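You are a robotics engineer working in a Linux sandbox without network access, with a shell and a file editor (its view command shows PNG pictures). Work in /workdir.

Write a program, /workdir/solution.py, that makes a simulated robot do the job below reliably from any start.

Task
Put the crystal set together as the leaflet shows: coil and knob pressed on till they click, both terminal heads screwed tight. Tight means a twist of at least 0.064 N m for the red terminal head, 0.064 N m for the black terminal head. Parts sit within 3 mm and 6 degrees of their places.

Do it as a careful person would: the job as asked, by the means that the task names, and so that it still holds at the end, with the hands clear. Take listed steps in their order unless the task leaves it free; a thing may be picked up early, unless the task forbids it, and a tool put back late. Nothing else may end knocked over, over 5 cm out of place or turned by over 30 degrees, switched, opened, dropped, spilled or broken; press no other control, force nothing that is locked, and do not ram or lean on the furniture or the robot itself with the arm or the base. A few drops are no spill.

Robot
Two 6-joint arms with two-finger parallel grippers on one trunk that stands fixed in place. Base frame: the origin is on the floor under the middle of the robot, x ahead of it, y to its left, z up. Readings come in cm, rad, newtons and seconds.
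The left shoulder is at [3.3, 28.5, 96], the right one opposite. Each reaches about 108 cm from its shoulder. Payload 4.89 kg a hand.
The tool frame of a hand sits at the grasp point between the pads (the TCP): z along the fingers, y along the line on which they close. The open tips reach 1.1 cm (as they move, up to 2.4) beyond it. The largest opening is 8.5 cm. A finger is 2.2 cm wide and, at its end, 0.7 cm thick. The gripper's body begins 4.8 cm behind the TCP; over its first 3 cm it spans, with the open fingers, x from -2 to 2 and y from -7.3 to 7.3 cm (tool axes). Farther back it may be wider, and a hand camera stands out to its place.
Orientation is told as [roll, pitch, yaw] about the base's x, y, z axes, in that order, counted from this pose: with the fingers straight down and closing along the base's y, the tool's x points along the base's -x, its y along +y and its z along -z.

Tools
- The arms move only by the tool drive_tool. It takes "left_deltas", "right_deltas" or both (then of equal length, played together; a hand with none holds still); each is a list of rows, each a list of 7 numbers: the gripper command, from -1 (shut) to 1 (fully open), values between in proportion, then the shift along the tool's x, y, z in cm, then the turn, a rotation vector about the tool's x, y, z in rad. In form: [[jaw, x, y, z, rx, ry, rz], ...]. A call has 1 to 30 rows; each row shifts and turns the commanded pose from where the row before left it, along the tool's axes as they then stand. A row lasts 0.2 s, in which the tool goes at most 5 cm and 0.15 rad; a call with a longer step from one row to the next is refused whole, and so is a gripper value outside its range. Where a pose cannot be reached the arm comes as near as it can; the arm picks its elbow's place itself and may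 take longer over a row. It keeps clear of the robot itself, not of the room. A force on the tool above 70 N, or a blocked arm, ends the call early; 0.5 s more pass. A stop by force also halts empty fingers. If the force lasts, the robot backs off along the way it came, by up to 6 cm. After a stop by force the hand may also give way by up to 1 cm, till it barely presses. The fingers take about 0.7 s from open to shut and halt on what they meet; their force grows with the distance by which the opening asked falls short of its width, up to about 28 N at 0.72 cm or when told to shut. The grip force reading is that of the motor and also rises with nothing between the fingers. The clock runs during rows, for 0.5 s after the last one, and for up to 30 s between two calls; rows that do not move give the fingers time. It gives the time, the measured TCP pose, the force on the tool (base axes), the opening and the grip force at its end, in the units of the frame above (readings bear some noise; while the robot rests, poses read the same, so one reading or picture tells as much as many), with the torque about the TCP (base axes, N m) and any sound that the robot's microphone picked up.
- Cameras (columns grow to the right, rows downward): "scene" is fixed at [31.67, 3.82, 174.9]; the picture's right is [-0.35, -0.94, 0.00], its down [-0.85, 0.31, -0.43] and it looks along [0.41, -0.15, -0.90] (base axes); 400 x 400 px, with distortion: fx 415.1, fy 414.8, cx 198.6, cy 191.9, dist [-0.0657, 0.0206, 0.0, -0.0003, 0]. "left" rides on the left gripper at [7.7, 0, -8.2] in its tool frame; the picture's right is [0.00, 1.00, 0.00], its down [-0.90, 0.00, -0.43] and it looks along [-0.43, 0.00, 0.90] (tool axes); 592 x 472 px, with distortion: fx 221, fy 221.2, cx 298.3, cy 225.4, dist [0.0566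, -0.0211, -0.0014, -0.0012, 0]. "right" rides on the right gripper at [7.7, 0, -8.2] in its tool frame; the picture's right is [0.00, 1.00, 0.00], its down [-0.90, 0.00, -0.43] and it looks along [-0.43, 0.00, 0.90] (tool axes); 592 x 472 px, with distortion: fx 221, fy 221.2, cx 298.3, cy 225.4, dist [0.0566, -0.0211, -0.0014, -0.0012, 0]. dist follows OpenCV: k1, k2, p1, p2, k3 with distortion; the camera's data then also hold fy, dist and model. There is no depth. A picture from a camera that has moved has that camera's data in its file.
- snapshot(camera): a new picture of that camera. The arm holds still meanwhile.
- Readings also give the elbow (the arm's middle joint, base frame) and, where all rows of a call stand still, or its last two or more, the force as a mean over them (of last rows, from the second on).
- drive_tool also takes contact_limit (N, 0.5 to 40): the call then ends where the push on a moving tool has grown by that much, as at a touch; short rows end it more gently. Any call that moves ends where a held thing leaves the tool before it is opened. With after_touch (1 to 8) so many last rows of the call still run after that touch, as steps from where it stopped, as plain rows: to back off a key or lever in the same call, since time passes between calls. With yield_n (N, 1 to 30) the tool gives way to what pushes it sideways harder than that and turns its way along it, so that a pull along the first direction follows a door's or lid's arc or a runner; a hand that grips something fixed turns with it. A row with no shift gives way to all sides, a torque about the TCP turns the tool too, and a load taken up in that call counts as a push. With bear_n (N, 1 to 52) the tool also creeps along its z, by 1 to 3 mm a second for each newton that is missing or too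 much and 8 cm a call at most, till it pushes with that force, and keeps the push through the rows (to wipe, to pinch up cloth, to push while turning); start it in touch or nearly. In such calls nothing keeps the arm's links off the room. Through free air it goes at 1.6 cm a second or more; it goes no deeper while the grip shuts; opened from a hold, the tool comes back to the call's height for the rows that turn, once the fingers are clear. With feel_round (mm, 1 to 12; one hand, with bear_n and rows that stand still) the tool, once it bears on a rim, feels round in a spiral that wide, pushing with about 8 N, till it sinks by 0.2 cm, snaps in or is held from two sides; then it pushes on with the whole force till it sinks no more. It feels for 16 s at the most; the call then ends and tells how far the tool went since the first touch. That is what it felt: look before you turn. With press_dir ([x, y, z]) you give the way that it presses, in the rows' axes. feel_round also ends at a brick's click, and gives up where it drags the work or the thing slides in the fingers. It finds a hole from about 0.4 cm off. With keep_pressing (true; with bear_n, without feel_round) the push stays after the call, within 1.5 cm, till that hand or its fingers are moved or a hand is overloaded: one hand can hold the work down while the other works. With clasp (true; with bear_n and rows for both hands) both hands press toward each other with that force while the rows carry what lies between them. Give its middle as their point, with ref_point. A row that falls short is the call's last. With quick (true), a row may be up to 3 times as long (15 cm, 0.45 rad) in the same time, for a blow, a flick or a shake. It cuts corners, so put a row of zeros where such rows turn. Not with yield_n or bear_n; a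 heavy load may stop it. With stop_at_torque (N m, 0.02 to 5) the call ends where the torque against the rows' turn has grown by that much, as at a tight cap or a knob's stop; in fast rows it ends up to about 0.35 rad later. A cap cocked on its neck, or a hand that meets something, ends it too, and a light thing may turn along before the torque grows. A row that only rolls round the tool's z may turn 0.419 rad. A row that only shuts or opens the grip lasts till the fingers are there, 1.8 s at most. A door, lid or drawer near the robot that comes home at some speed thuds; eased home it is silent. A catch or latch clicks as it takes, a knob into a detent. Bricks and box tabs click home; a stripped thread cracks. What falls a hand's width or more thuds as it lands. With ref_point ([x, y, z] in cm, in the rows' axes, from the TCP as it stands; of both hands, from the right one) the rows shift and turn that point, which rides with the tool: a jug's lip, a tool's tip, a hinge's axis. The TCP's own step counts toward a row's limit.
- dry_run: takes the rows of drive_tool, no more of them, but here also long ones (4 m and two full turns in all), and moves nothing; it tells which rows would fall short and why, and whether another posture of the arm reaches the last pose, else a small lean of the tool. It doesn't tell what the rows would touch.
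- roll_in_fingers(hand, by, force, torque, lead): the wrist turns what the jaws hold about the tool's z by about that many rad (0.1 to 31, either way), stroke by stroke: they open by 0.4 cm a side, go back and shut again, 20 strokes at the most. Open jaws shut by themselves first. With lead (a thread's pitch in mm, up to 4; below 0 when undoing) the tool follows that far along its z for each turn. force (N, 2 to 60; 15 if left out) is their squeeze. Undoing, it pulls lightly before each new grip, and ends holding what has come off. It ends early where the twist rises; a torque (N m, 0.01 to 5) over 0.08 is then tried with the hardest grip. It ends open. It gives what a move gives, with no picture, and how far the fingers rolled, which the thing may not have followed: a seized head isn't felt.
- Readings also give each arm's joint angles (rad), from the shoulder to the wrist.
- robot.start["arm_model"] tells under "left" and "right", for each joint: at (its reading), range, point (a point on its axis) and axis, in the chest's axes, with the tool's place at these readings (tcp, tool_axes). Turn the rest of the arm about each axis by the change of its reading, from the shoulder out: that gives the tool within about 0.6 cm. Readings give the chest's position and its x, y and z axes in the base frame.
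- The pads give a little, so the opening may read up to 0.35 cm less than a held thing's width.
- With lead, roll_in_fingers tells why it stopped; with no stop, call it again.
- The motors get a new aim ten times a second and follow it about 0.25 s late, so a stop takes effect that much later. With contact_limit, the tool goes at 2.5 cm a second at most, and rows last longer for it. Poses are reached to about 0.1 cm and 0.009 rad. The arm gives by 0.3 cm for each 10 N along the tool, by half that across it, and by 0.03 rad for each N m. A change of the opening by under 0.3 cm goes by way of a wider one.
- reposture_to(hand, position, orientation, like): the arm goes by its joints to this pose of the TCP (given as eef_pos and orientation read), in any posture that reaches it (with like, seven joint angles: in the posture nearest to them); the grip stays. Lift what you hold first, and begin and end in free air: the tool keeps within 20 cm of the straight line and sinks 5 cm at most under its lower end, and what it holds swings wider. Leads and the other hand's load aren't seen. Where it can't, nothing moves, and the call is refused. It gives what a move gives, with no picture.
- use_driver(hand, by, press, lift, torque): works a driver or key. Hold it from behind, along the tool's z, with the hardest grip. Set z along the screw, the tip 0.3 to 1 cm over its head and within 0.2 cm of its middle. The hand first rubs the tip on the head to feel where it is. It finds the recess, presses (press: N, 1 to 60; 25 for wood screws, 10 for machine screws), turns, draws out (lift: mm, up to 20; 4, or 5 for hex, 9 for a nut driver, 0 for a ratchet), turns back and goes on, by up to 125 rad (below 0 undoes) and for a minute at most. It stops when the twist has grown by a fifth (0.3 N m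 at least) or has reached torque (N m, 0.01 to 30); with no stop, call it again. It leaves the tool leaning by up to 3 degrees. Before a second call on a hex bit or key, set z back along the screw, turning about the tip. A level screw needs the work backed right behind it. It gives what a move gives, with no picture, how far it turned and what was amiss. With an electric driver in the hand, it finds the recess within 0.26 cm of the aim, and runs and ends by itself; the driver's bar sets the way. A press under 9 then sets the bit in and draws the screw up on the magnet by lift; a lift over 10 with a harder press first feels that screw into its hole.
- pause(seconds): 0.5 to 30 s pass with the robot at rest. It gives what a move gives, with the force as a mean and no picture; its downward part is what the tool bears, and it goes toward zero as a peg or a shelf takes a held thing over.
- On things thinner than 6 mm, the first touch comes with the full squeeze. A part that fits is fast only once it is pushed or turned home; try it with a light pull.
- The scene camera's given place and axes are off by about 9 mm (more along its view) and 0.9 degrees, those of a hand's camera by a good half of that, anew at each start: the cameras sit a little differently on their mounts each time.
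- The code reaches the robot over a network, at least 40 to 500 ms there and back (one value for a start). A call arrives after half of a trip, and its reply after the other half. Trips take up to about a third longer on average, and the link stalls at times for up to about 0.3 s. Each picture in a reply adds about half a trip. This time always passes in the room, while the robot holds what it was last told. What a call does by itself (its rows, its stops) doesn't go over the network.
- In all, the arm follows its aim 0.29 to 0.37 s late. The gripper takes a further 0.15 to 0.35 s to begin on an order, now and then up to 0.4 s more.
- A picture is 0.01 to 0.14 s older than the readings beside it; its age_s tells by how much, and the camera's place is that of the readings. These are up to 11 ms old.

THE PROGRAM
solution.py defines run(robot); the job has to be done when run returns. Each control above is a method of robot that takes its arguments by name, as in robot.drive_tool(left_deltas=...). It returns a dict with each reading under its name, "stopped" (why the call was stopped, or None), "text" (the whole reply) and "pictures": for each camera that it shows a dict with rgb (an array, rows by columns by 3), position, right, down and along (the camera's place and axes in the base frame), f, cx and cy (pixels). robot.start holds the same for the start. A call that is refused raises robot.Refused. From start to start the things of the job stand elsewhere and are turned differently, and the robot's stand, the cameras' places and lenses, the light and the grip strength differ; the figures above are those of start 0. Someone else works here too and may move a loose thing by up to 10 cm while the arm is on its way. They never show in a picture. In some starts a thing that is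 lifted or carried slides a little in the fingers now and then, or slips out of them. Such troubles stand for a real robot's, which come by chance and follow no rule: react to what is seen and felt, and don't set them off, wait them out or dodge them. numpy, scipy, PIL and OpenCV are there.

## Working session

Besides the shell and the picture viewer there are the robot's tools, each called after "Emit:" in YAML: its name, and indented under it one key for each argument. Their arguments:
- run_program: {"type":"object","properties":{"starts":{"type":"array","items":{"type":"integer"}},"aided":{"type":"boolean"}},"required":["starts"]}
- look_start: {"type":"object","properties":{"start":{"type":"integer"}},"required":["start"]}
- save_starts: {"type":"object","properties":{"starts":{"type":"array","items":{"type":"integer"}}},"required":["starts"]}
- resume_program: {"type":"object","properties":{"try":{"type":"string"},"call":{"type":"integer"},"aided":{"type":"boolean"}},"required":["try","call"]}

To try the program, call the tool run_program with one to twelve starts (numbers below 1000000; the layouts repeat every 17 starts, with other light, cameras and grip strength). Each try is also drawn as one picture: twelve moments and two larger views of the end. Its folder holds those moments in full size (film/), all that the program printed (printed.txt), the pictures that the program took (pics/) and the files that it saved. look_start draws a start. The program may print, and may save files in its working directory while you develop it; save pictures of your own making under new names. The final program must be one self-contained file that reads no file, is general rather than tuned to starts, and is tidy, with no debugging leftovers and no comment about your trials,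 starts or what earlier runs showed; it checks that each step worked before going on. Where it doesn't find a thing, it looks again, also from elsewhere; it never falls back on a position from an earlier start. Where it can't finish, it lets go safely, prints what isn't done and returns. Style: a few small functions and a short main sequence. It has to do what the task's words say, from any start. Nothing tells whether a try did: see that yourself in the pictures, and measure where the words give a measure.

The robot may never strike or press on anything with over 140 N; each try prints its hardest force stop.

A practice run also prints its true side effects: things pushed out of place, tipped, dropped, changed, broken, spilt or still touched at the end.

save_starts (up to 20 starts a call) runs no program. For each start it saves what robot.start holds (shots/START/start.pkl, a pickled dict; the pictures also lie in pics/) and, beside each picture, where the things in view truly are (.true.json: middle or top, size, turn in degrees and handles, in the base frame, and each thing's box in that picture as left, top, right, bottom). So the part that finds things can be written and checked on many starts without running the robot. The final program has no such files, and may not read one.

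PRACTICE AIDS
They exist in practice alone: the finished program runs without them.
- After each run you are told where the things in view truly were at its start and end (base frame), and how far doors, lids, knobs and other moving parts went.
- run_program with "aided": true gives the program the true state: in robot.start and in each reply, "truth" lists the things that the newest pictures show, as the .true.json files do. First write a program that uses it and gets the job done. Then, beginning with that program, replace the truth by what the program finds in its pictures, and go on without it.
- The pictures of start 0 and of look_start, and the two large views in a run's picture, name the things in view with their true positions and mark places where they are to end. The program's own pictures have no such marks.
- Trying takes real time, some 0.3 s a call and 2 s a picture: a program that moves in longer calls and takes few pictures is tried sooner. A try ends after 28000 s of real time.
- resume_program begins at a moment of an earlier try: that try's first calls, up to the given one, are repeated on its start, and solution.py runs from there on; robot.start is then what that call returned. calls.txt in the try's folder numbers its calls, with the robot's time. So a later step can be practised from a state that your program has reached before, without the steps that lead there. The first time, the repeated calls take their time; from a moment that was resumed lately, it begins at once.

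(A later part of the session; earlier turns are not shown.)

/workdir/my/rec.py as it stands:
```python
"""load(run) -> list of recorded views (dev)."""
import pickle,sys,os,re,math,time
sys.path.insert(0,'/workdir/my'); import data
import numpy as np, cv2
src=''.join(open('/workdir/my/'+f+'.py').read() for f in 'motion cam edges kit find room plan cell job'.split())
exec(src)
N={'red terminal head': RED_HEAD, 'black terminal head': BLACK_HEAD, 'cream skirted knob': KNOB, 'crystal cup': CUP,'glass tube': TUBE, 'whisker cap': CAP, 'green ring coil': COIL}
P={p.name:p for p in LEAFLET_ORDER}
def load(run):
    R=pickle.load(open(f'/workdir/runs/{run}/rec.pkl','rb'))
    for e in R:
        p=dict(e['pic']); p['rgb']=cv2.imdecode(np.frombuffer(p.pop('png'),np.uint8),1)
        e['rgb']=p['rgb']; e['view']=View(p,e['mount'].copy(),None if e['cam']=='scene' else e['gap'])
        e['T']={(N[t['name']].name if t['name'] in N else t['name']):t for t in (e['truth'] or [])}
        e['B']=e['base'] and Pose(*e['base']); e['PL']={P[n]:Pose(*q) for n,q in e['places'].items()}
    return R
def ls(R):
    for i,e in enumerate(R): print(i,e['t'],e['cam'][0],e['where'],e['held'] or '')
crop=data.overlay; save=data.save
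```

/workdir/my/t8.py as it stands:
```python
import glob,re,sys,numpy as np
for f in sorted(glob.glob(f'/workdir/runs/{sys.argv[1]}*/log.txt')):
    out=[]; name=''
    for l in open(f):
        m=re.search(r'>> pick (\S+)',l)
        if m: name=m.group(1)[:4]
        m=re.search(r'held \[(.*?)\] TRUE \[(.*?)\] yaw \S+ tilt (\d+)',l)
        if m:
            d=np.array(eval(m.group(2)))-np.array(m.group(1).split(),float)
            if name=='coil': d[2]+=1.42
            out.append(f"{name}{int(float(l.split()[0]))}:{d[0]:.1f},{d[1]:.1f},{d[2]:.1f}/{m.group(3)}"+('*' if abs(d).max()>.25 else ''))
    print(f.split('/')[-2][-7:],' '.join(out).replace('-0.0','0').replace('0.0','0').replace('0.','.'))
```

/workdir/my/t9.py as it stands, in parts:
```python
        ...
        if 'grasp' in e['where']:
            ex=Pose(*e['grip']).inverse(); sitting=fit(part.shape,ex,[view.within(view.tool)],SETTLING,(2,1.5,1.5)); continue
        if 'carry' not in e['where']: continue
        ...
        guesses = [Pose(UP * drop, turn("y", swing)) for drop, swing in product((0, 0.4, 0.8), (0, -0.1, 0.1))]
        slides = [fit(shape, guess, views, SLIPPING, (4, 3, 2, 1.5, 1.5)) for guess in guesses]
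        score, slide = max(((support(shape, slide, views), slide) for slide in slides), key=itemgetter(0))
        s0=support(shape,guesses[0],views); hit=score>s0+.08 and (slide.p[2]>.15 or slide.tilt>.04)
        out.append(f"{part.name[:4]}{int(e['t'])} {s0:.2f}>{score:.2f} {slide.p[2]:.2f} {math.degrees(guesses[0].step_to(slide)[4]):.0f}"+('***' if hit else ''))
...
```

```bash
cd /workdir && for s in 65 66 67 77 78 73 72 70 68 69 75 79; do echo == $s; grep -n '!!' runs/019_start$s/log.txt | cut -c1-230 | awk '!seen[substr($0,index($0,"!!"))]++' | head -12; done; python3 my/t8.py 019
```

```text
== 65
== 66
== 67
58: 108.1 !! SLIDE red terminal head [0.15 -0.00 0.00 0.00 -0.11 0.00] now [76.06 -5.66 84.92] TRUE [76.0, -5.7, 84.8] yaw -82.0 tilt 3 z [83.9, 85.7] (t=108.1)
161: 255.4 !! TROUBLE in insert the arm stopped on its way (stopped in row 1 (right hand): the held thing left the tool; the commanded pose is now the measured one)
162: 255.4 !! TROUBLE in advance the arm stopped on its way (stopped in row 1 (right hand): the held thing left the tool; the commanded pose is now the measured one)
204: 327.6 !! TROUBLE in examine the black terminal head is not where it was expected
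205: 327.6 !! TROUBLE in advance the black terminal head is not where it was expected
413: 623.9 !! TROUBLE in plan no hand can take the glass tube
414: 623.9 !! TROUBLE in advance no hand can take the glass tube
497: 743.8 !! SLIDE whisker cap [-0.12 -0.00 0.00 0.00 0.09 0.00] now [79.40 -11.09 87.42] TRUE [79.3, -11.1, 87.4] yaw -58.0 tilt 0 z [85.3, 89.5] (t=743.8)
537: 787.1 !! SLIDE coil [-0.06 0.01 -0.19 0.00 -0.02 0.00] now [74.64 -19.03 88.70] TRUE [74.7, -19.0, 87.3] yaw 46.0 tilt 2 z [82.8, 91.8] (t=787.1)
== 77
302: 515.4 !! SLIDE crystal cup [0.80 0.00 -0.37 0.00 -0.10 0.00] now [57.94 -0.64 78.68] TRUE [57.9, -0.8, 79.3] yaw -102.0 tilt 1 z [78.1, 80.5] (t=515.4)
442: 692.9 !! SLIDE coil [-0.12 -0.00 -0.21 0.00 0.02 0.00] now [79.27 5.38 88.67] TRUE [79.3, 5.4, 87.3] yaw 63.0 tilt 2 z [82.7, 91.8] (t=692.9)
== 78
47:  85.2 !! TROUBLE in confirm the red terminal head has been moved
48:  85.2 !! TROUBLE in grasp the red terminal head has been moved
49:  85.2 !! TROUBLE in advance the red terminal head has been moved
290: 531.5 !! TROUBLE in examine the arm stopped on its way (None)
291: 531.5 !! TROUBLE in advance the arm stopped on its way (None)
295: 536.4 !! TROUBLE in survey the arm stopped on its way (None)
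== 73
220: 425.4 !! TROUBLE in plan no hand can take the black terminal head
221: 425.4 !! TROUBLE in advance no hand can take the black terminal head
== 72
383: 756.1 !! TROUBLE in insert the arm stopped on its way (stopped in row 11 (right hand): the held thing left the tool; the commanded pose is now the measured one)
384: 756.1 !! TROUBLE in advance the arm stopped on its way (stopped in row 11 (right hand): the held thing left the tool; the commanded pose is now the measured one)
== 70
305: 532.0 !! SLIDE crystal cup [-0.09 0.00 0.01 0.00 0.06 0.00] now [74.00 -3.40 84.10] TRUE [74.0, -3.4, 84.1] yaw 12.0 tilt 0 z [82.9, 85.3] (t=532.0)
== 68
268: 455.3 !! TROUBLE in confirm the knob has been moved
269: 455.3 !! TROUBLE in grasp the knob has been moved
270: 455.3 !! TROUBLE in advance the knob has been moved
== 69
357: 677.4 !! SLIDE crystal cup [0.13 -0.00 -0.08 0.00 -0.10 0.00] now [89.39 10.27 84.04] TRUE [89.6, 10.2, 84.2] yaw -23.0 tilt 0 z [83.1, 85.4] (t=677.4)
== 75
359: 646.5 !! TROUBLE in insert the arm stopped on its way (stopped in row 8 (left hand): the held thing left the tool; the commanded pose is now the measured one)
360: 646.5 !! TROUBLE in advance the arm stopped on its way (stopped in row 8 (left hand): the held thing left the tool; the commanded pose is now the measured one)
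== 79
371: 564.8 !! SLIDE whisker cap [-0.21 0.01 -0.41 0.00 0.07 0.00] now [85.60 2.32 87.35] TRUE [85.4, 2.3, 87.5] yaw -56.0 tilt 1 z [85.4, 89.6] (t=564.8)
410: 608.0 !! TROUBLE in insert the arm stopped on its way (stopped in row 1 (right hand): the held thing left the tool; the commanded pose is now the measured one)
411: 608.0 !! TROUBLE in advance the arm stopped on its way (stopped in row 1 (right hand): the held thing left the tool; the commanded pose is now the measured one)
454: 681.7 !! SLIDE coil [-0.29 0.00 -0.36 0.00 0.07 0.00] now [79.21 -4.86 88.43] TRUE [79.2, -4.8, 87.0] yaw 37.0 tilt 4 z [82.4, 91.6] (t=681.7)
start65 109:0,0,0/0 114:.1,0,0/0 385:.1,-.1,0/0 390:.1,0,0/0 774:0,0,0/0 779:0,.1,0/0 827:0,.1,0/0 831:0,0,-.1/0 870:0,.1,0/0 876:0,0,0/0 934:-.1,-.1,0/0 938:0,0,0/0 970:-.1,0,-1.5/0* 974:0,0,-1.4/0*
start66 92:0,-.2,0/0 98:-.1,-.1,0/0 295:-.2,0,0/0 300:-.1,0,.1/0 496:0,0,0/17 502:0,0,0/1 530:-.1,0,0/0 536:0,0,0/0 588:-.1,0,.1/0 594:-.1,0,.1/0 641:0,0,0/0 648:0,0,0/0 690:-.2,0,0/0 696:-.1,.1,0/0 736:0,.1,-1.4/1* 743:0,0,-1.3/1*
start67 103:0,.1,-.1/0 108:-.1,0,-.1/3 253:0,0,0/0 410:0,0,0/0 414:0,0,0/0 551:0,.1,0/0 555:0,0,0/0 605:0,0,0/0 609:0,0,.1/1 704:0,.1,0/0 709:.1,0,-.1/0 739:.1,0,0/0 743:.1,0,0/0 781:0,0,-1.4/0* 787:0,0,-1.6/2*
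start68 82:0,0,0/0 86:0,0,0/0 275:0,0,0/0 280:0,0,0/0 513:0,0,0/0 517:-.1,0,0/0 565:0,0,0/0 569:0,0,0/0 610:0,0,0/0 615:0,0,0/0 646:-.1,.1,0/1 650:0,0,0/1 684:0,0,-1.4/0* 690:0,0,-1.4/0*
start69 119:0,0,0/0 124:0,-.1,0/1 427:0,0,0/0 435:0,-.1,.1/0 609:.1,0,0/0 614:0,-.1,0/0 669:-.1,0,.1/0 677:.1,-.1,.1/0 731:0,-.1,0/0 737:0,.1,0/0 775:0,-.1,0/0 781:-.1,.1,.1/0 821:-.1,-.1,-1.4/0* 827:-.1,0,-1.5/0*
start70 93:0,0,0/0 100:-.1,0,0/0 290:0,0,0/0 298:0,0,.1/1 471:-.1,0,0/0 476:0,0,0/0 526:0,0,0/0 532:0,0,0/0 573:-.1,0,0/0 578:0,0,0/0 615:-.1,0,0/0 621:0,0,0/0 660:0,0,-1.4/0* 666:0,0,-1.4/0*
start72 88:-.1,-.1,0/0 94:-.1,-.1,.1/0 368:0,-.1,0/0 376:-.1,0,0/0 693:0,0,0/0 698:0,0,0/0 751:0,-.1,0/1 833:0,0,0/1 838:-.1,0,.1/1 888:0,0,0/0 893:0,0,0/0 930:-.1,-.1,0/0 935:-.1,0,-.1/0 972:0,.1,-1.4/0* 977:.1,.1,-1.4/1*
start73 111:.1,-.1,0/0 115:0,-.1,.1/0 534:0,.1,0/90 542:0,0,-.1/3 576:.1,-.1,0/0 581:.1,0,.1/0 747:.1,0,0/0 752:.2,-.1,0/0 803:.1,0,0/1 807:.1,-.1,0/1 855:.2,0,0/0 860:.2,-.1,0/0 895:.1,0,0/0 900:.1,0,-.1/0 942:0,0,-1.5/0* 947:-.1,-.1,-1.5/0*
start75 85:0,0,0/0 90:.1,0,0/0 264:-.1,-.1,0/0 269:0,.1,-.1/0 591:0,0,0/0 596:.1,0,0/0 642:0,-.1,0/0 719:-.1,0,0/1 724:-.1,.1,0/1 764:0,0,0/0 769:0,0,0/0 802:0,0,0/1 806:-.1,0,0/1 841:.1,-.1,-1.4/0* 854:.1,0,-1.5/1*
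start77 87:0,0,0/0 92:-.1,0,0/0 243:0,0,0/0 247:0,-.1,.1/1 431:0,0,0/0 437:.1,.1,0/0 509:-.1,-.1,0/45 515:-.1,-.1,0/1 549:-.1,.1,0/1 553:-.1,0,0/1 597:-.1,0,0/0 602:-.1,0,.1/0 637:-.1,.1,0/0 642:-.2,.1,0/0 686:0,0,-1.4/1* 692:0,.1,-1.6/2*
start78 167:0,.1,0/1 173:-.1,.1,0/1 342:0,0,0/1 348:0,0,0/0
start79 83:0,0,0/0 88:0,0,.1/0 263:-.1,-.1,0/0 268:-.1,0,.3/0* 420:0,0,0/0 424:.1,0,-.2/0 470:0,0,0/0 475:0,0,0/0 518:.1,0,0/0 523:0,-.1,0/0 560:-.1,0,0/1 564:-.1,0,-.3/1* 605:0,0,-1.3/0* 676:0,0,-1.4/1* 681:.1,.1,-1.9/4*
```

```bash
cd /workdir && my/lg 019_start78 470 560 | cut -c1-260 | tail -50
```

```text
 491.9 >> support 0.71
 491.9 >> refit_base [56.57 -42.78] 99.1 TRUE [56.6, -42.8, 78.3] yaw 99.0 tilt 0 z [75.1, 81.5]
 491.9 >> standing_pose 0.70 black head mid [59.88 -35.38 81.20] foot z 80.40 tilt 0 yaw 99
 491.9 >> colour_share 1.00
 491.9 >> examine black head mid [59.88 -35.38 81.20] foot z 80.40 tilt 0 yaw 99 TRUE [59.9, -35.4, 81.2] yaw 115.0 tilt 0 z [80.4, 82.1] home [59.84 -35.37 81.20]
 491.9 >> plan knob left cost 4.24 grip 2.44 w 3.0 [0.00 0.00 0.00] [0.00 0.00 3.03] goal [37.09 -31.49 75.10] tilt 0.0
 497.2 #195 r travel<park<use_hand 11  [34.85 -52.12 111.73] [0.01 -0.00 0.00] F [0.6 0.0 -0.1] T [0.02 0.02 0.02] gap 3.14 0.0
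 503.7 #196 l travel<look<sight_base 26  [54.55 -42.21 89.61] [0.00 -0.45 -0.23] F [-0.4 0.6 1.2] T [0.03 0.01 0.00] gap 8.5 0.0
 503.7 #197 snap 42 snapshot<look<sight_base 
 507.1 #198 l travel<look<sight_base 8  [54.31 -39.38 94.76] [-0.00 -0.30 -1.03] F [0.5 -0.5 -0.9] T [-0.03 0.01 -0.04] gap 8.5 0.0
 507.1 #199 snap 43 snapshot<look<sight_base 
 510.6 #200 l travel<look<sight_base 8  [57.06 -40.34 89.68] [0.00 -0.45 -1.83] F [-0.6 0.6 -0.1] T [0.01 0.00 -0.03] gap 8.5 0.0
 510.6 #201 snap 44 snapshot<look<sight_base 
 510.6 >> sight_base [56.62 -42.72] 98.3 TRUE [56.6, -42.8, 78.3] yaw 99.0 tilt 0 z [75.1, 81.5] mount [-0.219 -0.136 0.328 0.001 -0.005 0.011]
 519.4 #202 l travel<look<examine 8  [29.80 -44.36 85.63] [-0.00 -0.00 -1.98] F [-0.5 0.6 0.5] T [0.02 0.01 0.01] gap 8.5 0.1
 519.4 #203 snap 45 snapshot<look<examine 
 523.9 #204 l travel<look<examine 13  [32.45 -43.45 85.79] [-0.00 0.00 -0.49] F [0.4 0.6 0.7] T [0.02 0.00 0.03] gap 8.5 0.1
 523.9 #205 snap 46 snapshot<look<examine 
 523.9 >> standing_pose 0.37 knob mid [30.68 -42.46 75.00] foot z 74.00 tilt 0 yaw -90
 528.6 #206 l travel<look<examine 12  [30.83 -42.18 86.93] [0.00 -0.15 0.92] F [-0.7 0.6 0.1] T [0.00 -0.02 -0.01] gap 8.5 0.0
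 528.6 #207 snap 47 snapshot<look<examine 
 531.5 #208 l travel<look<examine 19  [30.38 -41.50 86.82] [0.00 -0.23 0.36] F [0.5 -0.4 0.7] T [-0.01 -0.01 0.00] gap 8.5 0.1 left hand out of reach, approached as far as the arm can: row 5 (row 5: the arm would meet the other arm; short by 0.1 cm and 0.052 r
 531.5 !! TROUBLE in examine the arm stopped on its way (None)
 531.5 !! TROUBLE in advance the arm stopped on its way (None)
 532.7 #209 l set_gap<let_go<put_on 1  [30.39 -41.50 86.80] [0.00 -0.23 0.36] F [0.7 -0.5 0.7] T [0.02 0.04 -0.02] gap 8.5 0.0
 534.5 #210 l rise<let_go<put_on 4  [30.48 -41.37 89.90] [0.00 -0.23 0.36] F [0.6 -0.6 0.6] T [0.00 0.06 0.00] gap 8.5 0.0
 536.4 #211 l travel<look<survey 12  [31.61 -43.61 89.89] [0.00 -0.09 0.61] F [0.8 0.8 -0.2] T [-0.03 -0.01 0.01] gap 8.5 0.0 left hand out of reach, approached as far as the arm can: row 3 (row 3: the arm would meet the other arm; short by 0.4 cm and 0.105 ra
 536.4 !! TROUBLE in survey the arm stopped on its way (None)
 536.4 !! TROUBLE in advance the arm stopped on its way (None)
 537.6 #212 l set_gap<let_go<put_on 1  [31.59 -43.61 89.91] [0.00 -0.09 0.61] F [-0.3 -0.8 -0.7] T [-0.05 0.00 0.01] gap 8.5 0.0
 539.4 #213 l rise<let_go<put_on 4  [31.37 -42.63 93.17] [0.00 -0.09 0.61] F [1.0 -0.3 0.1] T [0.01 -0.03 -0.01] gap 8.5 0.0
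 542.3 #214 l travel<look<survey 14  [31.44 -48.94 90.79] [0.00 -0.38 -0.25] F [-0.4 -0.8 -0.9] T [0.01 0.03 0.02] gap 8.5 0.0 left hand out of reach, approached as far as the arm can: row 8 (row 8: the arm would meet the other arm; short by 0.8 cm and 0.07 ra
 542.3 !! TROUBLE in survey the arm stopped on its way (None)
 542.3 !! TROUBLE in advance the arm stopped on its way (None)
 543.5 #215 l set_gap<let_go<put_on 1  [31.45 -48.94 90.78] [0.00 -0.38 -0.25] F [0.0 0.1 -0.6] T [-0.02 -0.02 -0.03] gap 8.5 0.2
 545.3 #216 l rise<let_go<put_on 4  [31.07 -48.31 94.04] [0.00 -0.38 -0.25] F [-0.1 0.1 -0.2] T [0.01 -0.02 0.02] gap 8.5 0.0
 547.0 #217 l travel<look<survey 7  [31.47 -50.25 92.83] [0.00 -0.44 -0.43] F [0.3 0.6 -1.6] T [0.00 0.02 -0.03] gap 8.5 0.0 left hand out of reach, approached as far as the arm can: row 2 (row 2: the arm would meet the other arm; short by 0.9 cm and 0.07 rad)
 547.0 !! TROUBLE in survey the arm stopped on its way (None)
 547.0 !! TROUBLE in advance the arm stopped on its way (None)
 548.2 #218 l set_gap<let_go<put_on 1  [31.46 -50.24 92.83] [0.00 -0.44 -0.42] F [0.6 -0.3 0.4] T [-0.01 -0.04 -0.01] gap 8.5 0.1
 550.0 #219 l rise<let_go<put_on 4  [31.38 -49.99 96.11] [0.00 -0.44 -0.43] F [0.6 0.0 -0.5] T [0.00 0.01 0.01] gap 8.5 0.0
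 552.8 #220 l travel<look<survey 19  [31.24 -43.14 93.58] [0.00 -0.07 0.43] F [0.2 0.0 0.4] T [-0.04 0.06 -0.01] gap 8.5 0.1 left hand out of reach, approached as far as the arm can: row 8 (row 8: the arm would meet the other arm; short by 0.2 cm and 0.052 rad
 552.8 !! TROUBLE in survey the arm stopped on its way (None)
 552.8 !! TROUBLE in advance the arm stopped on its way (None)
 554.0 #221 l set_gap<let_go<put_on 1  [31.20 -43.15 93.59] [0.00 -0.07 0.43] F [-0.6 0.9 -0.7] T [0.04 0.00 0.00] gap 8.5 0.0
 555.9 #222 l rise<let_go<put_on 4  [30.94 -42.29 96.73] [0.00 -0.07 0.43] F [-0.7 0.7 0.9] T [0.01 -0.01 -0.01] gap 8.5 0.1
 558.7 #223 l travel<look<survey 12  [31.45 -50.53 91.84] [0.00 -0.41 -0.43] F [0.2 -0.6 0.5] T [0.02 0.03 0.01] gap 8.5 0.2 left hand out of reach, approached as far as the arm can: row 8 (row 8: the arm would meet the other arm; short by 1.8 cm and 0.122 rad
 558.7 !! TROUBLE in survey the arm stopped on its way (None)
 558.7 !! TROUBLE in advance the arm stopped on its way (None)
 559.9 #224 l set_gap<let_go<put_on 1  [31.45 -50.53 91.84] [0.00 -0.41 -0.43] F [0.6 -0.7 -0.4] T [-0.03 -0.01 0.04] gap 8.5 0.0
```

View /workdir/runs/019_start78/film.png

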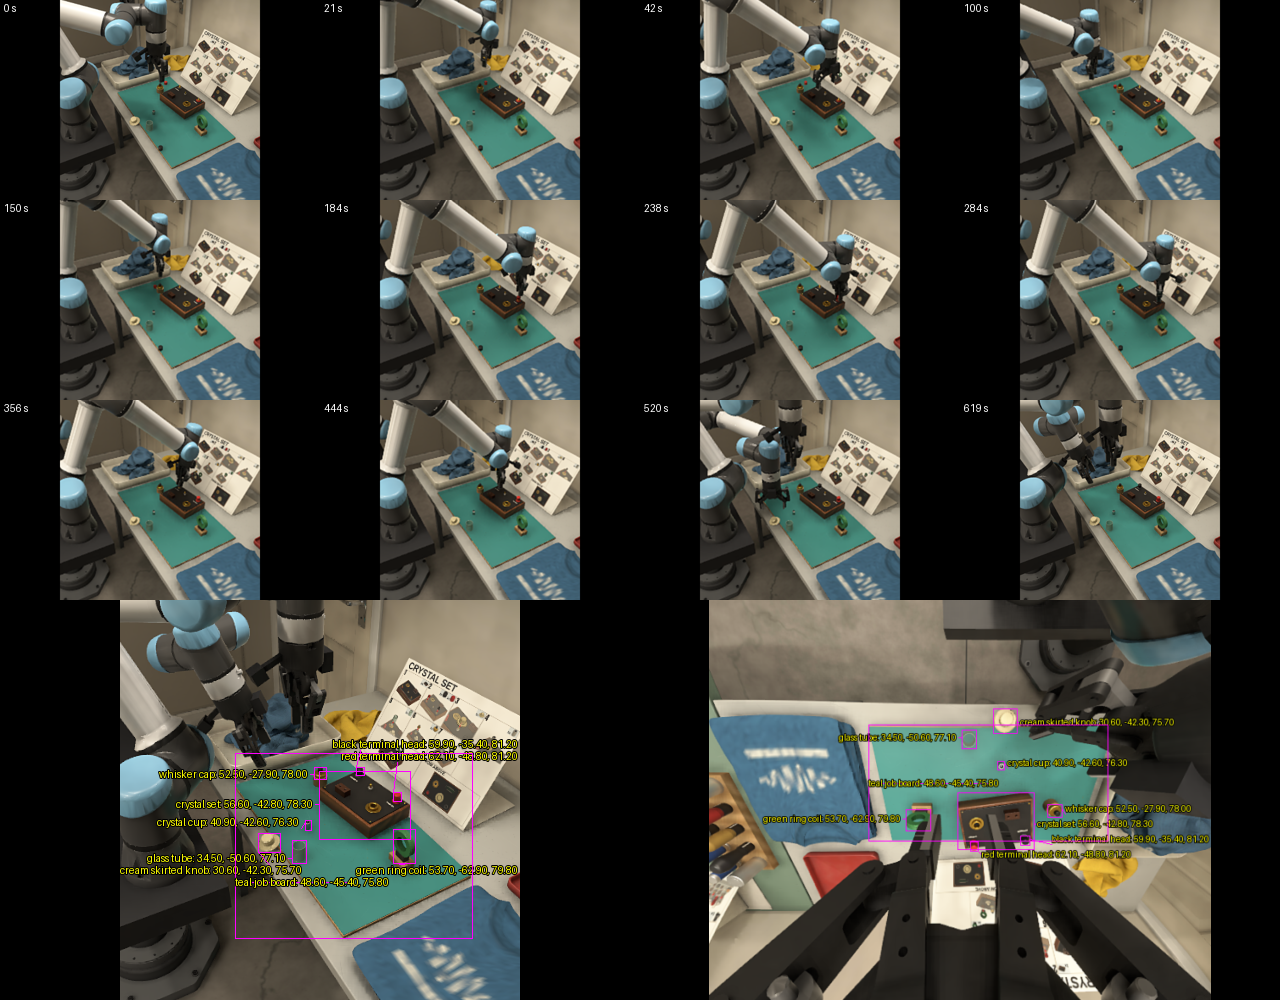

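```bash
cd /workdir && sed -i 's/SETTLING,(2,1.5,1.5)); continue/SETTLING,FINELY); continue/; s/SLIPPING, (4, 3, 2, 1.5, 1.5)/SLIPPING, FINELY/; s/hit=score>s0+.08 and (slide.p\[2\]>.15 or slide.tilt>.04)/hit=(score>s0+.08 and slide.p[2]>.2) or (slide.tilt>.05 and score>s0+.15)/' my/t9.py && python3 my/t9.py 019; my/lg 019_start67 253 410 | grep -v 'snap \|travel<look' | cut -c1-250; echo; my/lg 019_start67 600 704 | grep -v 'snap \|travel<look' | cut -c1-250
```

```text
start65 red 114 .70>.77 -.01 0 | blac390 .78>.82 -.02 -1 | knob779 .45>.49 -.00 -1 | crys831 .42>.50 -.00 -4 | glas876 .51>.52 .00 0 | whis938 .44>.49 .03 -4 | coil974 .39>.39 .02 1
start66 red 98 .81>.88 .01 1 | blac300 .77>.78 -.02 1 | knob502 .71>.76 .02 1 | knob536 .70>.72 -.03 0 | crys594 .47>.62 -.02 -2 | glas648 .49>.51 .00 1 | whis696 .60>.63 .01 -0 | coil743 .54>.61 -.01 7
start67 red 108 .42>.69 .01 6*** | blac414 .63>.67 -.01 -1 | knob555 .54>.59 .01 1 | crys609 .40>.43 .00 -5 | glas709 .61>.61 -.00 -0 | whis743 .23>.51 .00 -5*** | coil787 .51>.71 .21 1***
start68 red 86 .54>.64 .02 1 | blac280 .51>.53 .05 4 | knob517 .57>.61 .00 1 | crys569 .40>.47 -.05 -6 | glas615 .56>.59 .02 1 | whis650 .53>.65 .13 -4 | coil690 .59>.74 .00 -7
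start69 red 124 .72>.78 -.02 -0 | blac435 .70>.73 -.03 0 | knob614 .73>.73 .01 -0 | crys677 .20>.37 .09 6*** | glas737 .67>.68 -.00 0 | whis781 .60>.61 -.00 0 | coil827 .56>.56 -.01 -0
start70 red 100 .69>.73 -.02 1 | blac298 .56>.59 -.02 -0 | knob476 .68>.72 .05 1 | crys532 .40>.57 -.01 -4*** | glas578 .75>.75 .00 -0 | whis621 .63>.69 .05 -1 | coil666 .78>.82 .04 -0
start72 red 94 .80>.81 .01 0 | blac376 .72>.77 -.01 0 | knob698 .68>.72 .02 1 | crys838 .42>.47 -.01 -1 | glas893 .66>.66 .01 0 | whis935 .48>.57 -.12 3 | coil977 .83>.84 -.01 0
start73 red 115 .64>.64 -.00 -0 | blac542 .63>.67 .03 -4 | blac581 .59>.70 -.04 -0 | knob752 .69>.69 .00 -0 | crys807 .48>.49 -.00 1 | glas860 .61>.67 -.04 -1 | whis900 .47>.51 .13 -5 | coil947 .46>.46 -.01 -1
start75 red 90 .67>.67 .00 0 | blac269 .83>.88 .01 -0 | knob596 .68>.69 .01 -0 | crys724 .42>.53 -.07 1 | glas769 .68>.71 -.01 -0 | whis806 .58>.63 .02 -1 | coil854 .29>.38 -.01 -1
start77 red 92 .73>.78 .02 1 | blac247 .17>.61 -.11 -0 | knob437 .69>.71 .01 1 | crys515 .23>.48 .76 6*** | crys553 .55>.56 -.01 -0 | glas602 .67>.67 -.01 -0 | whis642 .65>.65 .00 -0 | coil692 .62>.81 .23 -1***
start78 red 173 .71>.78 .04 3 | blac348 .44>.58 -.06 5
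start79 red 88 .51>.56 -.00 0 | blac268 .08>.67 -.22 -1 | knob424 .13>.55 .20 -1 | crys475 .48>.51 .02 -1 | glas523 .51>.53 -.01 0 | whis564 .14>.67 .42 -4*** | coil681 .55>.75 .41 -4***
 253.0 #115 r set_gap<grasp 1  [94.37 -3.52 78.02] [0.00 -0.40 0.54] F [-0.1 -0.2 0.1] T [0.01 -0.01 0.00] gap 1.9 39.5
 253.0 >> grasp black head mid [94.81 -3.22 75.90] foot z 75.10 tilt 0 yaw -44
 254.6 #117 r rise<carry<insert 4  [94.39 -3.45 81.17] [0.00 -0.40 0.54] F [0.3 -0.4 0.8] T [-0.05 0.00 -0.02] gap 0.0 32.3
 255.4 #118 r travel<carry<insert 10  [94.40 -3.46 80.99] [0.00 -0.40 0.54] F [1.2 -0.1 -1.2] T [0.03 0.01 0.03] gap 0.0 32.6 STOP row 1 the held thing left the tool
 255.4 !! TROUBLE in insert the arm stopped on its way (STOP row 1 the held thing left the tool
 255.4 !! TROUBLE in advance the arm stopped on its way (STOP row 1 the held thing left the tool
 256.7 #119 r set_gap<let_go<put_on 1  [94.38 -3.44 81.19] [-0.00 -0.40 0.54] F [0.4 0.1 -0.2] T [0.00 0.00 0.00] gap 1.22 0.1
 258.2 #120 r rise<let_go<put_on 4  [94.39 -3.44 84.46] [-0.00 -0.40 0.54] F [-0.2 0.2 -0.2] T [0.01 0.03 0.02] gap 1.22 0.1
 285.2 >> sight_base [74.49 -13.61] -133.7 TRUE [74.5, -13.5, 78.3] yaw -134.0 tilt 0 z [75.1, 81.5] mount [0.006 -0.072 0.260 -0.002 -0.004 -0.007]
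 285.2 >> resight coil 0.74 1.00
 285.2 >> resight knob 0.65 1.00
 285.2 >> resight whisker cap 0.53 0.81
 285.2 >> resight crystal cup 0.56 0.92
 285.2 >> resight glass tube 0.67 1.00
 285.2 >> likeliest_pose black head mid [42.43 -5.26 74.80] foot z 74.00 tilt 0 yaw -44 TRUE [94.8, -3.2, 75.9] yaw 67.0 tilt 0 z [75.1, 76.7]
 285.2 >> plan black head right cost 3.95 grip 2.46 w 1.87 [0.00 0.00 0.00] [0.00 0.00 2.62] goal [66.61 -15.48 80.90] tilt 0.0
 313.3 >> standing_pose 0.11 black head mid [42.68 -5.63 74.80] foot z 74.00 tilt 0 yaw -44
 327.6 >> fallen_pose 0.19 black head mid [42.55 -4.88 74.91] foot z 74.91 tilt 90 yaw -45
 327.6 >> standing_pose 0.10 black head mid [42.68 -5.14 74.80] foot z 74.00 tilt 0 yaw -44
 327.6 !! TROUBLE in examine the black head is not where it was expected
 327.6 !! TROUBLE in advance the black head is not where it was expected
 337.6 #149 r set_gap<let_go<put_on 1  [42.92 -8.80 85.37] [0.00 0.15 -1.41] F [-0.7 -0.2 0.2] T [0.01 -0.01 0.01] gap 2.41 0.1
 339.1 #150 r rise<let_go<put_on 4  [43.00 -8.76 88.64] [0.00 0.15 -1.41] F [0.4 -0.3 -0.5] T [0.03 0.01 -0.02] gap 2.41 0.1
 367.3 >> sight_base [74.50 -13.60] -133.6 TRUE [74.5, -13.5, 78.3] yaw -134.0 tilt 0 z [75.1, 81.5] mount [0.006 -0.072 0.260 -0.002 -0.004 -0.007]
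 367.3 >> resight coil 0.45 1.00
 367.3 >> resight knob 0.64 1.00
 367.3 >> resight whisker cap 0.41 1.00
 367.3 >> resight crystal cup 0.70 1.00
 367.3 >> resight glass tube 0.74 0.00
 367.3 >> likeliest_pose whisker cap mid [68.60 6.80 77.20] foot z 75.10 tilt 0 yaw -44 TRUE [68.5, 6.9, 78.0] yaw -44.0 tilt 0 z [75.9, 80.1]
 367.3 >> likeliest_pose black head mid [94.81 -3.21 75.90] foot z 75.10 tilt 0 yaw -44 TRUE [94.8, -3.2, 75.9] yaw 67.0 tilt 0 z [75.1, 76.7]
 367.3 >> fallen_pose 0.27 glass tube mid [57.51 -20.23 76.34] foot z 74.77 tilt 38 yaw 58
 367.3 >> fallen_pose 0.38 glass tube mid [90.75 -39.42 75.84] foot z 75.07 tilt 67 yaw 45
 367.3 >> fallen_pose 0.22 glass tube mid [71.13 15.11 77.16] foot z 76.41 tilt 68 yaw 125
 367.3 >> fallen_pose 0.14 glass tube mid [55.95 2.29 77.44] foot z 76.03 tilt 45 yaw -137
 367.3 >> fallen_pose 0.34 glass tube mid [55.33 7.84 76.31] foot z 75.47 tilt 65 yaw -136
 367.3 >> likeliest_pose glass tube mid [90.75 -39.42 75.84] foot z 75.07 tilt 67 yaw 45 TRUE [79.2, 10.6, 77.1] yaw -155.0 tilt 0 z [75.1, 79.1]
 367.3 >> plan black head right cost 4.56 grip 2.98 w 1.87 [0.00 0.40 0.00] [-0.44 0.00 2.86] goal [66.62 -15.50 80.90] tilt 0.0
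 403.5 >> standing_pose 0.57 black head mid [94.74 -3.23 75.90] foot z 75.10 tilt 0 yaw -44
 403.5 >> colour_share 1.00
 403.5 >> examine black head mid [94.74 -3.23 75.90] foot z 75.10 tilt 0 yaw -44 TRUE [94.8, -3.2, 75.9] yaw 67.0 tilt 0 z [75.1, 76.7] home [66.62 -15.50 81.70]
 403.5 >> plan black head right cost 4.55 grip 2.98 w 1.87 [0.00 0.40 0.00] [-0.44 0.00 2.86] goal [66.62 -15.50 80.90] tilt 0.0
 406.3 #173 r travel<grasp 8  [94.48 -3.40 81.24] [0.00 -0.40 0.55] F [-0.1 -0.7 1.1] T [-0.01 0.02 -0.01] gap 3.06 0.0
 406.3 >> resight black head 0.69 1.00
 408.0 #175 r grasp 3 cl8.0 [94.49 -3.40 78.94] [0.00 -0.40 0.55] F [0.4 -0.3 1.1] T [-0.02 0.01 0.01] gap 3.06 0.1
 409.3 #176 r grasp 3 cl8.0 [94.51 -3.41 77.97] [0.00 -0.40 0.55] F [-0.6 -0.3 -0.1] T [-0.02 0.03 -0.03] gap 3.06 0.0

 600.6 #269 r travel<grasp 10  [52.77 -3.97 81.94] [-0.01 0.00 0.54] F [0.6 -0.1 -0.1] T [-0.02 0.01 0.02] gap 2.54 0.0
 600.6 >> resight crystal cup 0.66 1.00
 602.4 #271 r grasp 3 cl8.0 [52.79 -3.76 79.55] [-0.01 0.00 0.55] F [0.3 -0.5 0.5] T [-0.02 0.01 0.00] gap 2.54 0.1
 603.7 #272 r grasp 3 cl8.0 [52.86 -3.77 78.63] [-0.01 0.00 0.55] F [0.8 0.4 0.8] T [0.01 0.03 -0.01] gap 2.54 0.0
 605.0 #273 r set_gap<grasp 1  [52.86 -3.77 78.64] [-0.01 0.00 0.55] F [-0.3 0.3 0.2] T [0.01 -0.02 -0.03] gap 1.4 39.9
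 605.0 >> grasp crystal cup mid [52.85 -3.81 76.27] foot z 75.10 tilt 0 yaw -44
 606.6 #275 r rise<carry<insert 4  [52.86 -3.74 81.78] [-0.01 0.00 0.55] F [-0.1 -1.1 -0.8] T [-0.01 0.01 0.00] gap 1.4 40.2
 609.5 #276 r travel<carry<insert 11  [79.26 -11.22 86.40] [-0.01 -0.00 0.28] F [-0.2 0.5 -0.9] T [-0.01 -0.01 0.01] gap 1.37 39.9
 609.5 >> support 0.55
 609.5 >> refit_base [74.48 -13.67] -133.5 TRUE [74.5, -13.6, 78.3] yaw -133.0 tilt 0 z [75.1, 81.5]
 611.6 #278 r lower<insert 3 cl8.0 [79.47 -11.05 84.66] [-0.01 -0.00 0.28] F [0.7 0.1 0.4] T [-0.02 0.01 -0.03] gap 1.37 40.3
 612.7 #279 r lower<insert 2  [79.46 -11.15 84.56] [-0.01 -0.00 0.28] F [0.1 0.1 -0.4] T [-0.04 0.00 -0.01] gap 1.37 39.2
 615.4 #280 r lower<insert 10 cl6.0 [79.41 -11.10 83.25] [-0.00 -0.00 0.28] F [0.0 3.1 1.1] T [0.07 0.02 0.04] gap 1.37 40.2
 615.4 >> lower crystal cup off [0.03 0.02 0.02]
 616.7 #281 r set_gap<release<insert 1  [79.41 -11.22 83.13] [-0.00 -0.00 0.29] F [0.2 -0.8 0.5] T [0.00 0.03 0.02] gap 2.64 0.0
 618.1 #282 r rise<release<insert 4  [79.38 -11.18 86.37] [-0.00 -0.00 0.29] F [1.6 0.3 0.8] T [0.02 -0.03 -0.04] gap 2.64 0.1
 623.9 >> support 0.66
 623.9 >> refit_base [74.48 -13.71] -133.2 TRUE [74.5, -13.6, 78.3] yaw -133.0 tilt 0 z [75.1, 81.5]
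 623.9 >> standing_pose 0.66 crystal cup mid [79.33 -11.16 80.87] foot z 79.70 tilt 0 yaw -133
 623.9 >> colour_share 1.00
 623.9 >> examine crystal cup mid [79.33 -11.16 80.87] foot z 79.70 tilt 0 yaw -133 TRUE [79.4, -11.1, 80.9] yaw 163.0 tilt 0 z [79.7, 82.0] home [79.35 -11.15 80.87]
 623.9 !! TROUBLE in plan no hand can take the glass tube
 623.9 !! TROUBLE in advance no hand can take the glass tube
 629.7 #287 r set_gap<let_go<put_on 1  [80.20 -9.06 90.83] [-0.00 -0.00 1.19] F [0.3 -0.5 0.1] T [0.01 0.04 0.02] gap 3.83 0.1
 631.2 #288 r rise<let_go<put_on 4  [80.27 -9.05 94.09] [-0.00 -0.00 1.19] F [-0.2 -0.4 0.4] T [0.02 0.01 0.02] gap 3.83 0.1
 658.3 >> sight_base [74.45 -13.69] -133.3 TRUE [74.5, -13.6, 78.3] yaw -133.0 tilt 0 z [75.1, 81.5] mount [0.006 -0.072 0.260 -0.002 -0.004 -0.007]
 658.3 >> resight coil 0.59 1.00
 658.3 >> resight whisker cap 0.36 0.88
 658.3 >> likeliest_pose whisker cap mid [68.37 6.92 78.00] foot z 75.90 tilt 0 yaw -44 TRUE [68.5, 6.9, 78.0] yaw -44.0 tilt 0 z [75.9, 80.1]
 658.3 >> likeliest_pose glass tube mid [79.20 10.55 77.10] foot z 75.10 tilt 0 yaw -44 TRUE [79.2, 10.6, 77.1] yaw -155.0 tilt 0 z [75.1, 79.1]
 658.3 >> plan glass tube right cost 1.67 grip 1.07 w 3.09 [0.00 0.20 0.00] [0.07 0.00 3.62] goal [79.32 -11.15 79.90] tilt 0.0
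 694.2 >> standing_pose 0.56 glass tube mid [79.19 10.57 77.10] foot z 75.10 tilt 0 yaw -44
 694.2 >> colour_share 1.00
 694.2 >> examine glass tube mid [79.19 10.57 77.10] foot z 75.10 tilt 0 yaw -44 TRUE [79.2, 10.6, 77.1] yaw -155.0 tilt 0 z [75.1, 79.1] home [79.32 -11.15 81.90]
 694.2 >> plan glass tube right cost 1.67 grip 1.07 w 3.09 [0.00 0.20 0.00] [0.07 0.00 3.62] goal [79.32 -11.15 79.90] tilt 0.0
 700.2 #311 r travel<grasp 7  [79.23 10.58 81.84] [-0.00 -0.20 0.80] F [0.4 -0.1 0.4] T [-0.01 0.00 -0.01] gap 4.36 0.0
 700.2 >> resight glass tube 0.56 1.00
 702.0 #313 r grasp 3 cl8.0 [79.31 10.62 79.71] [-0.00 -0.20 0.80] F [0.0 -0.7 0.0] T [0.02 0.02 0.01] gap 4.36 0.0
 703.2 #314 r grasp 3 cl8.0 [79.23 10.70 78.81] [-0.00 -0.20 0.80] F [0.6 -0.5 -0.1] T [0.01 -0.01 -0.08] gap 4.36 0.1
```

```bash
cd /workdir && my/lg 019_start73 50 80 | grep likeliest | cut -c1-250;  my/lg 019_start73 420 580 | grep -v 'snap \|travel<look' | cut -c1-250; my/lg 019_start78 60 165 | grep  'red head' | cut -c1-250; my/lg 019_start68 440 515 | grep  'knob' | cut -c1-250
```

```text
 425.4 >> support 0.62
 425.4 >> refit_base [90.53 10.54] 114.0 TRUE [90.6, 10.5, 78.3] yaw 114.0 tilt 0 z [75.1, 81.5]
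 425.4 >> standing_pose 0.61 red head mid [97.33 6.09 81.20] foot z 80.40 tilt 0 yaw 114
 425.4 >> colour_share 1.00
 425.4 >> examine red head mid [97.33 6.09 81.20] foot z 80.40 tilt 0 yaw 114 TRUE [97.4, 6.1, 81.2] yaw -51.0 tilt 0 z [80.4, 82.1] home [97.32 6.12 81.20]
 425.4 !! TROUBLE in plan no hand can take the black head
 425.4 !! TROUBLE in advance no hand can take the black head
 429.9 #182 l set_gap<let_go<put_on 1  [95.43 5.19 91.65] [0.00 -0.45 0.42] F [-0.1 -0.5 -0.3] T [-0.02 0.01 0.03] gap 4.3 0.2
 431.6 #183 l rise<let_go<put_on 4  [95.13 5.14 94.79] [0.00 -0.45 0.42] F [-0.1 -0.5 -1.4] T [0.02 0.01 0.02] gap 4.3 0.1
 463.4 >> sight_base [90.54 10.48] 113.8 TRUE [90.6, 10.5, 78.3] yaw 114.0 tilt 0 z [75.1, 81.5] mount [0.641 -0.173 -0.914 -0.004 -0.004 -0.000]
 463.4 >> resight coil 0.54 1.00
 463.4 >> resight knob 0.66 1.00
 463.4 >> resight whisker cap 0.59 0.94
 463.4 >> resight crystal cup 0.62 1.00
 463.4 >> resight glass tube 0.57 1.00
 463.4 >> fallen_pose 0.58 black head mid [81.49 -18.11 74.91] foot z 74.91 tilt 90 yaw -42
 463.4 >> fallen_pose 0.36 black head mid [116.73 -7.50 75.18] foot z 74.63 tilt 46 yaw 170
 463.4 >> fallen_pose 0.34 black head mid [70.78 34.88 75.10] foot z 74.56 tilt 47 yaw -136
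 463.4 >> fallen_pose 0.46 black head mid [96.04 -28.61 75.22] foot z 74.77 tilt 56 yaw 41
 463.4 >> fallen_pose 0.45 black head mid [107.61 -16.94 75.34] foot z 74.93 tilt 59 yaw 44
 463.4 >> likeliest_pose black head mid [81.49 -18.11 74.91] foot z 74.91 tilt 90 yaw -42 TRUE [81.7, -18.1, 74.9] yaw 139.0 tilt 90 z [73.8, 76.0]
 463.4 >> plan black head right cost 10.58 grip 5.87 w 1.87 [0.00 0.70 0.00] [-1.56 0.00 2.76] goal [86.09 -7.88 75.10] tilt 0.0
 498.5 #202 l travel<park<use_hand 20  [34.97 51.74 112.00] [-0.00 0.00 0.00] F [-0.1 0.2 0.5] T [-0.02 0.01 0.01] gap 4.3 0.0
 507.7 >> standing_pose 0.49 black head mid [81.74 -18.01 74.80] foot z 74.00 tilt 0 yaw -45
 522.0 >> fallen_pose 0.53 black head mid [81.69 -18.16 74.91] foot z 74.91 tilt 90 yaw -44
 522.0 >> standing_pose 0.38 black head mid [81.72 -18.02 74.80] foot z 74.00 tilt 0 yaw -45
 522.0 >> colour_share 0.95
 522.0 >> examine black head mid [81.69 -18.16 74.91] foot z 74.91 tilt 90 yaw -44 TRUE [81.7, -18.1, 74.9] yaw 139.0 tilt 90 z [73.8, 76.0] home [91.82 18.47 81.70]
 522.0 >> plan black head right cost 9.58 grip 5.87 w 1.87 [0.00 0.70 0.00] [-1.56 0.00 2.76] goal [86.09 -7.88 75.10] tilt 0.0
 528.7 #213 r travel<grasp 14  [80.38 -19.64 79.49] [0.01 0.87 -2.35] F [-0.1 0.2 -0.2] T [0.02 0.01 -0.02] gap 3.03 0.0
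 528.7 >> resight black head 0.51 0.94
 530.7 #215 r grasp 3 cl8.0 [80.33 -19.48 77.59] [0.01 0.87 -2.35] F [-0.4 0.3 -0.6] T [0.00 0.05 -0.02] gap 3.03 0.1
 532.4 #216 r grasp 4 cl8.0 [80.24 -19.62 76.39] [0.01 0.87 -2.35] F [-1.1 0.5 0.1] T [-0.01 0.01 0.02] gap 3.03 0.1
 534.0 #217 r set_gap<grasp 1  [80.23 -19.62 76.40] [0.01 0.87 -2.35] F [-0.2 0.2 0.6] T [0.00 -0.01 0.04] gap 1.89 23.6
 534.0 >> grasp black head mid [81.70 -18.21 74.91] foot z 74.91 tilt 90 yaw -44
 536.0 #219 r rise<carry<set_down 4  [80.22 -19.63 79.67] [0.01 0.87 -2.35] F [0.2 0.4 -1.3] T [-0.01 -0.01 -0.02] gap 1.89 23.8
 542.7 #220 r travel<carry<set_down 29  [84.67 -8.36 81.17] [-0.00 -0.70 0.26] F [-0.8 -0.5 -0.7] T [-0.02 0.02 -0.02] gap 1.89 24.1
 545.4 #222 r lower<set_down 4 cl8.0 [84.68 -8.14 78.31] [-0.00 -0.70 0.26] F [-0.3 0.4 -0.6] T [0.01 -0.02 0.01] gap 1.89 23.4
 546.6 #223 r lower<set_down 2  [84.81 -8.24 78.31] [-0.00 -0.70 0.26] F [0.8 -0.9 0.6] T [0.00 0.01 0.01] gap 1.89 23.9
 548.2 #224 r lower<set_down 4 cl6.0 [84.71 -8.31 78.06] [-0.00 -0.70 0.26] F [-0.3 -1.9 2.9] T [0.01 -0.01 0.00] gap 1.89 24.6
 548.2 >> lower black head off [0.06 -0.07 0.14]
 549.6 #225 r set_gap<release<set_down 1  [84.69 -8.30 77.87] [-0.00 -0.70 0.26] F [-0.8 1.0 1.0] T [0.02 0.02 0.02] gap 3.11 0.1
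 551.3 #226 r rise<release<set_down 4  [84.65 -8.33 81.00] [-0.00 -0.70 0.26] F [-1.0 0.5 0.2] T [-0.01 0.00 -0.01] gap 3.11 0.0
 551.3 >> plan black head left cost 5.44 grip 2.70 w 1.87 [0.00 0.20 0.00] [0.06 0.00 2.79] goal [91.82 18.47 80.90] tilt 0.0
 557.8 #227 r travel<park<use_hand 20  [34.25 -51.78 111.69] [-0.00 -0.00 -0.01] F [1.5 -0.1 0.7] T [-0.01 0.00 -0.02] gap 3.11 0.0
 567.4 >> standing_pose 0.75 black head mid [86.04 -7.97 75.90] foot z 75.10 tilt 0 yaw -45
 567.4 >> colour_share 1.00
 567.4 >> examine black head mid [86.04 -7.97 75.90] foot z 75.10 tilt 0 yaw -45 TRUE [86.1, -7.9, 75.9] yaw -87.0 tilt 0 z [75.1, 76.7] home [91.82 18.47 81.70]
 567.4 >> plan black head left cost 4.43 grip 2.70 w 1.87 [0.00 0.20 0.00] [0.06 0.00 2.79] goal [91.82 18.47 80.90] tilt 0.0
 571.6 #232 l travel<grasp 8  [86.05 -8.25 81.14] [0.00 -0.20 -0.53] F [0.2 -0.2 0.5] T [0.02 0.02 -0.02] gap 3.12 0.0
 571.6 >> resight black head 0.77 0.56
 573.8 #234 l grasp 3 cl8.0 [86.03 -7.90 78.83] [0.00 -0.20 -0.53] F [0.5 -0.6 0.0] T [0.03 0.01 -0.02] gap 3.12 0.0
 575.1 #235 l grasp 3 cl8.0 [86.04 -7.82 77.92] [0.00 -0.20 -0.53] F [0.8 -0.2 1.1] T [-0.04 -0.02 0.00] gap 3.12 0.0
 576.6 #236 l set_gap<grasp 1  [86.04 -7.82 77.91] [0.00 -0.20 -0.53] F [-0.3 0.1 0.1] T [0.03 -0.04 -0.01] gap 1.86 23.4
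 576.6 >> grasp black head mid [86.05 -7.95 75.90] foot z 75.10 tilt 0 yaw -45
 578.5 #238 l rise<carry<insert 4  [86.18 -8.02 80.95] [0.00 -0.20 -0.53] F [1.1 0.4 -0.2] T [-0.01 0.00 -0.04] gap 1.86 23.9
  80.1 >> standing_pose 0.68 red head mid [58.73 -23.18 75.90] foot z 75.10 tilt 0 yaw -90
  80.1 >> examine red head mid [58.73 -23.18 75.90] foot z 75.10 tilt 0 yaw -90 TRUE [58.8, -23.1, 75.9] yaw 179.0 tilt 0 z [75.1, 76.7] home [62.06 -48.81 81.70]
  80.1 >> plan red head right cost 3.46 grip 2.46 w 1.87 [0.00 0.00 0.00] [0.00 0.00 2.62] goal [62.06 -48.81 80.90] tilt 0.0
  85.2 >> resight red head 0.11 0.00
  85.2 !! TROUBLE in confirm the red head has been moved
  85.2 !! TROUBLE in grasp the red head has been moved
  85.2 !! TROUBLE in advance the red head has been moved
 125.1 >> likeliest_pose red head mid [51.85 -23.49 75.90] foot z 75.10 tilt 0 yaw -90 TRUE [51.9, -23.5, 75.9] yaw -178.0 tilt 0 z [75.1, 76.7]
 125.1 >> plan red head right cost 3.64 grip 2.46 w 1.87 [0.00 0.00 0.00] [0.00 0.00 2.62] goal [62.06 -48.81 80.90] tilt 0.0
 154.6 >> standing_pose 0.77 red head mid [51.86 -23.50 75.90] foot z 75.10 tilt 0 yaw -90
 154.6 >> examine red head mid [51.86 -23.50 75.90] foot z 75.10 tilt 0 yaw -90 TRUE [51.9, -23.5, 75.9] yaw -178.0 tilt 0 z [75.1, 76.7] home [62.06 -48.81 81.70]
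 154.6 >> plan red head right cost 3.64 grip 2.46 w 1.87 [0.00 0.00 0.00] [0.00 0.00 2.62] goal [62.06 -48.81 80.90] tilt 0.0
 161.7 >> resight red head 0.73 1.00
 451.9 >> standing_pose 0.64 knob mid [87.01 -12.36 76.10] foot z 75.10 tilt 0 yaw -44
 451.9 >> examine knob mid [87.01 -12.36 76.10] foot z 75.10 tilt 0 yaw -44 TRUE [87.0, -12.3, 76.1] yaw -109.0 tilt 0 z [75.1, 77.1] home [81.30 3.37 81.30]
 451.9 >> plan knob right cost 3.16 grip 2.44 w 3.0 [0.00 0.00 0.00] [0.00 0.00 3.03] goal [81.30 3.37 80.30] tilt 0.0
 455.3 >> resight knob 0.04 0.00
 455.3 !! TROUBLE in confirm the knob has been moved
 455.3 !! TROUBLE in grasp the knob has been moved
 455.3 !! TROUBLE in advance the knob has been moved
 484.3 >> likeliest_pose knob mid [86.10 -6.22 76.10] foot z 75.10 tilt 0 yaw -44 TRUE [86.1, -6.2, 76.1] yaw -112.0 tilt 0 z [75.1, 77.1]
 484.3 >> plan knob right cost 3.28 grip 2.44 w 3.0 [0.00 0.00 0.00] [0.00 0.00 3.03] goal [81.44 3.38 80.30] tilt 0.0
 503.0 >> standing_pose 0.68 knob mid [86.12 -6.19 76.10] foot z 75.10 tilt 0 yaw -44
 503.0 >> examine knob mid [86.12 -6.19 76.10] foot z 75.10 tilt 0 yaw -44 TRUE [86.1, -6.2, 76.1] yaw -112.0 tilt 0 z [75.1, 77.1] home [81.44 3.38 81.30]
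 503.0 >> plan knob right cost 3.28 grip 2.44 w 3.0 [0.00 0.00 0.00] [0.00 0.00 3.03] goal [81.44 3.38 80.30] tilt 0.0
 508.0 >> resight knob 0.69 1.00
 513.1 >> grasp knob mid [86.13 -6.17 76.10] foot z 75.10 tilt 0 yaw -44
```

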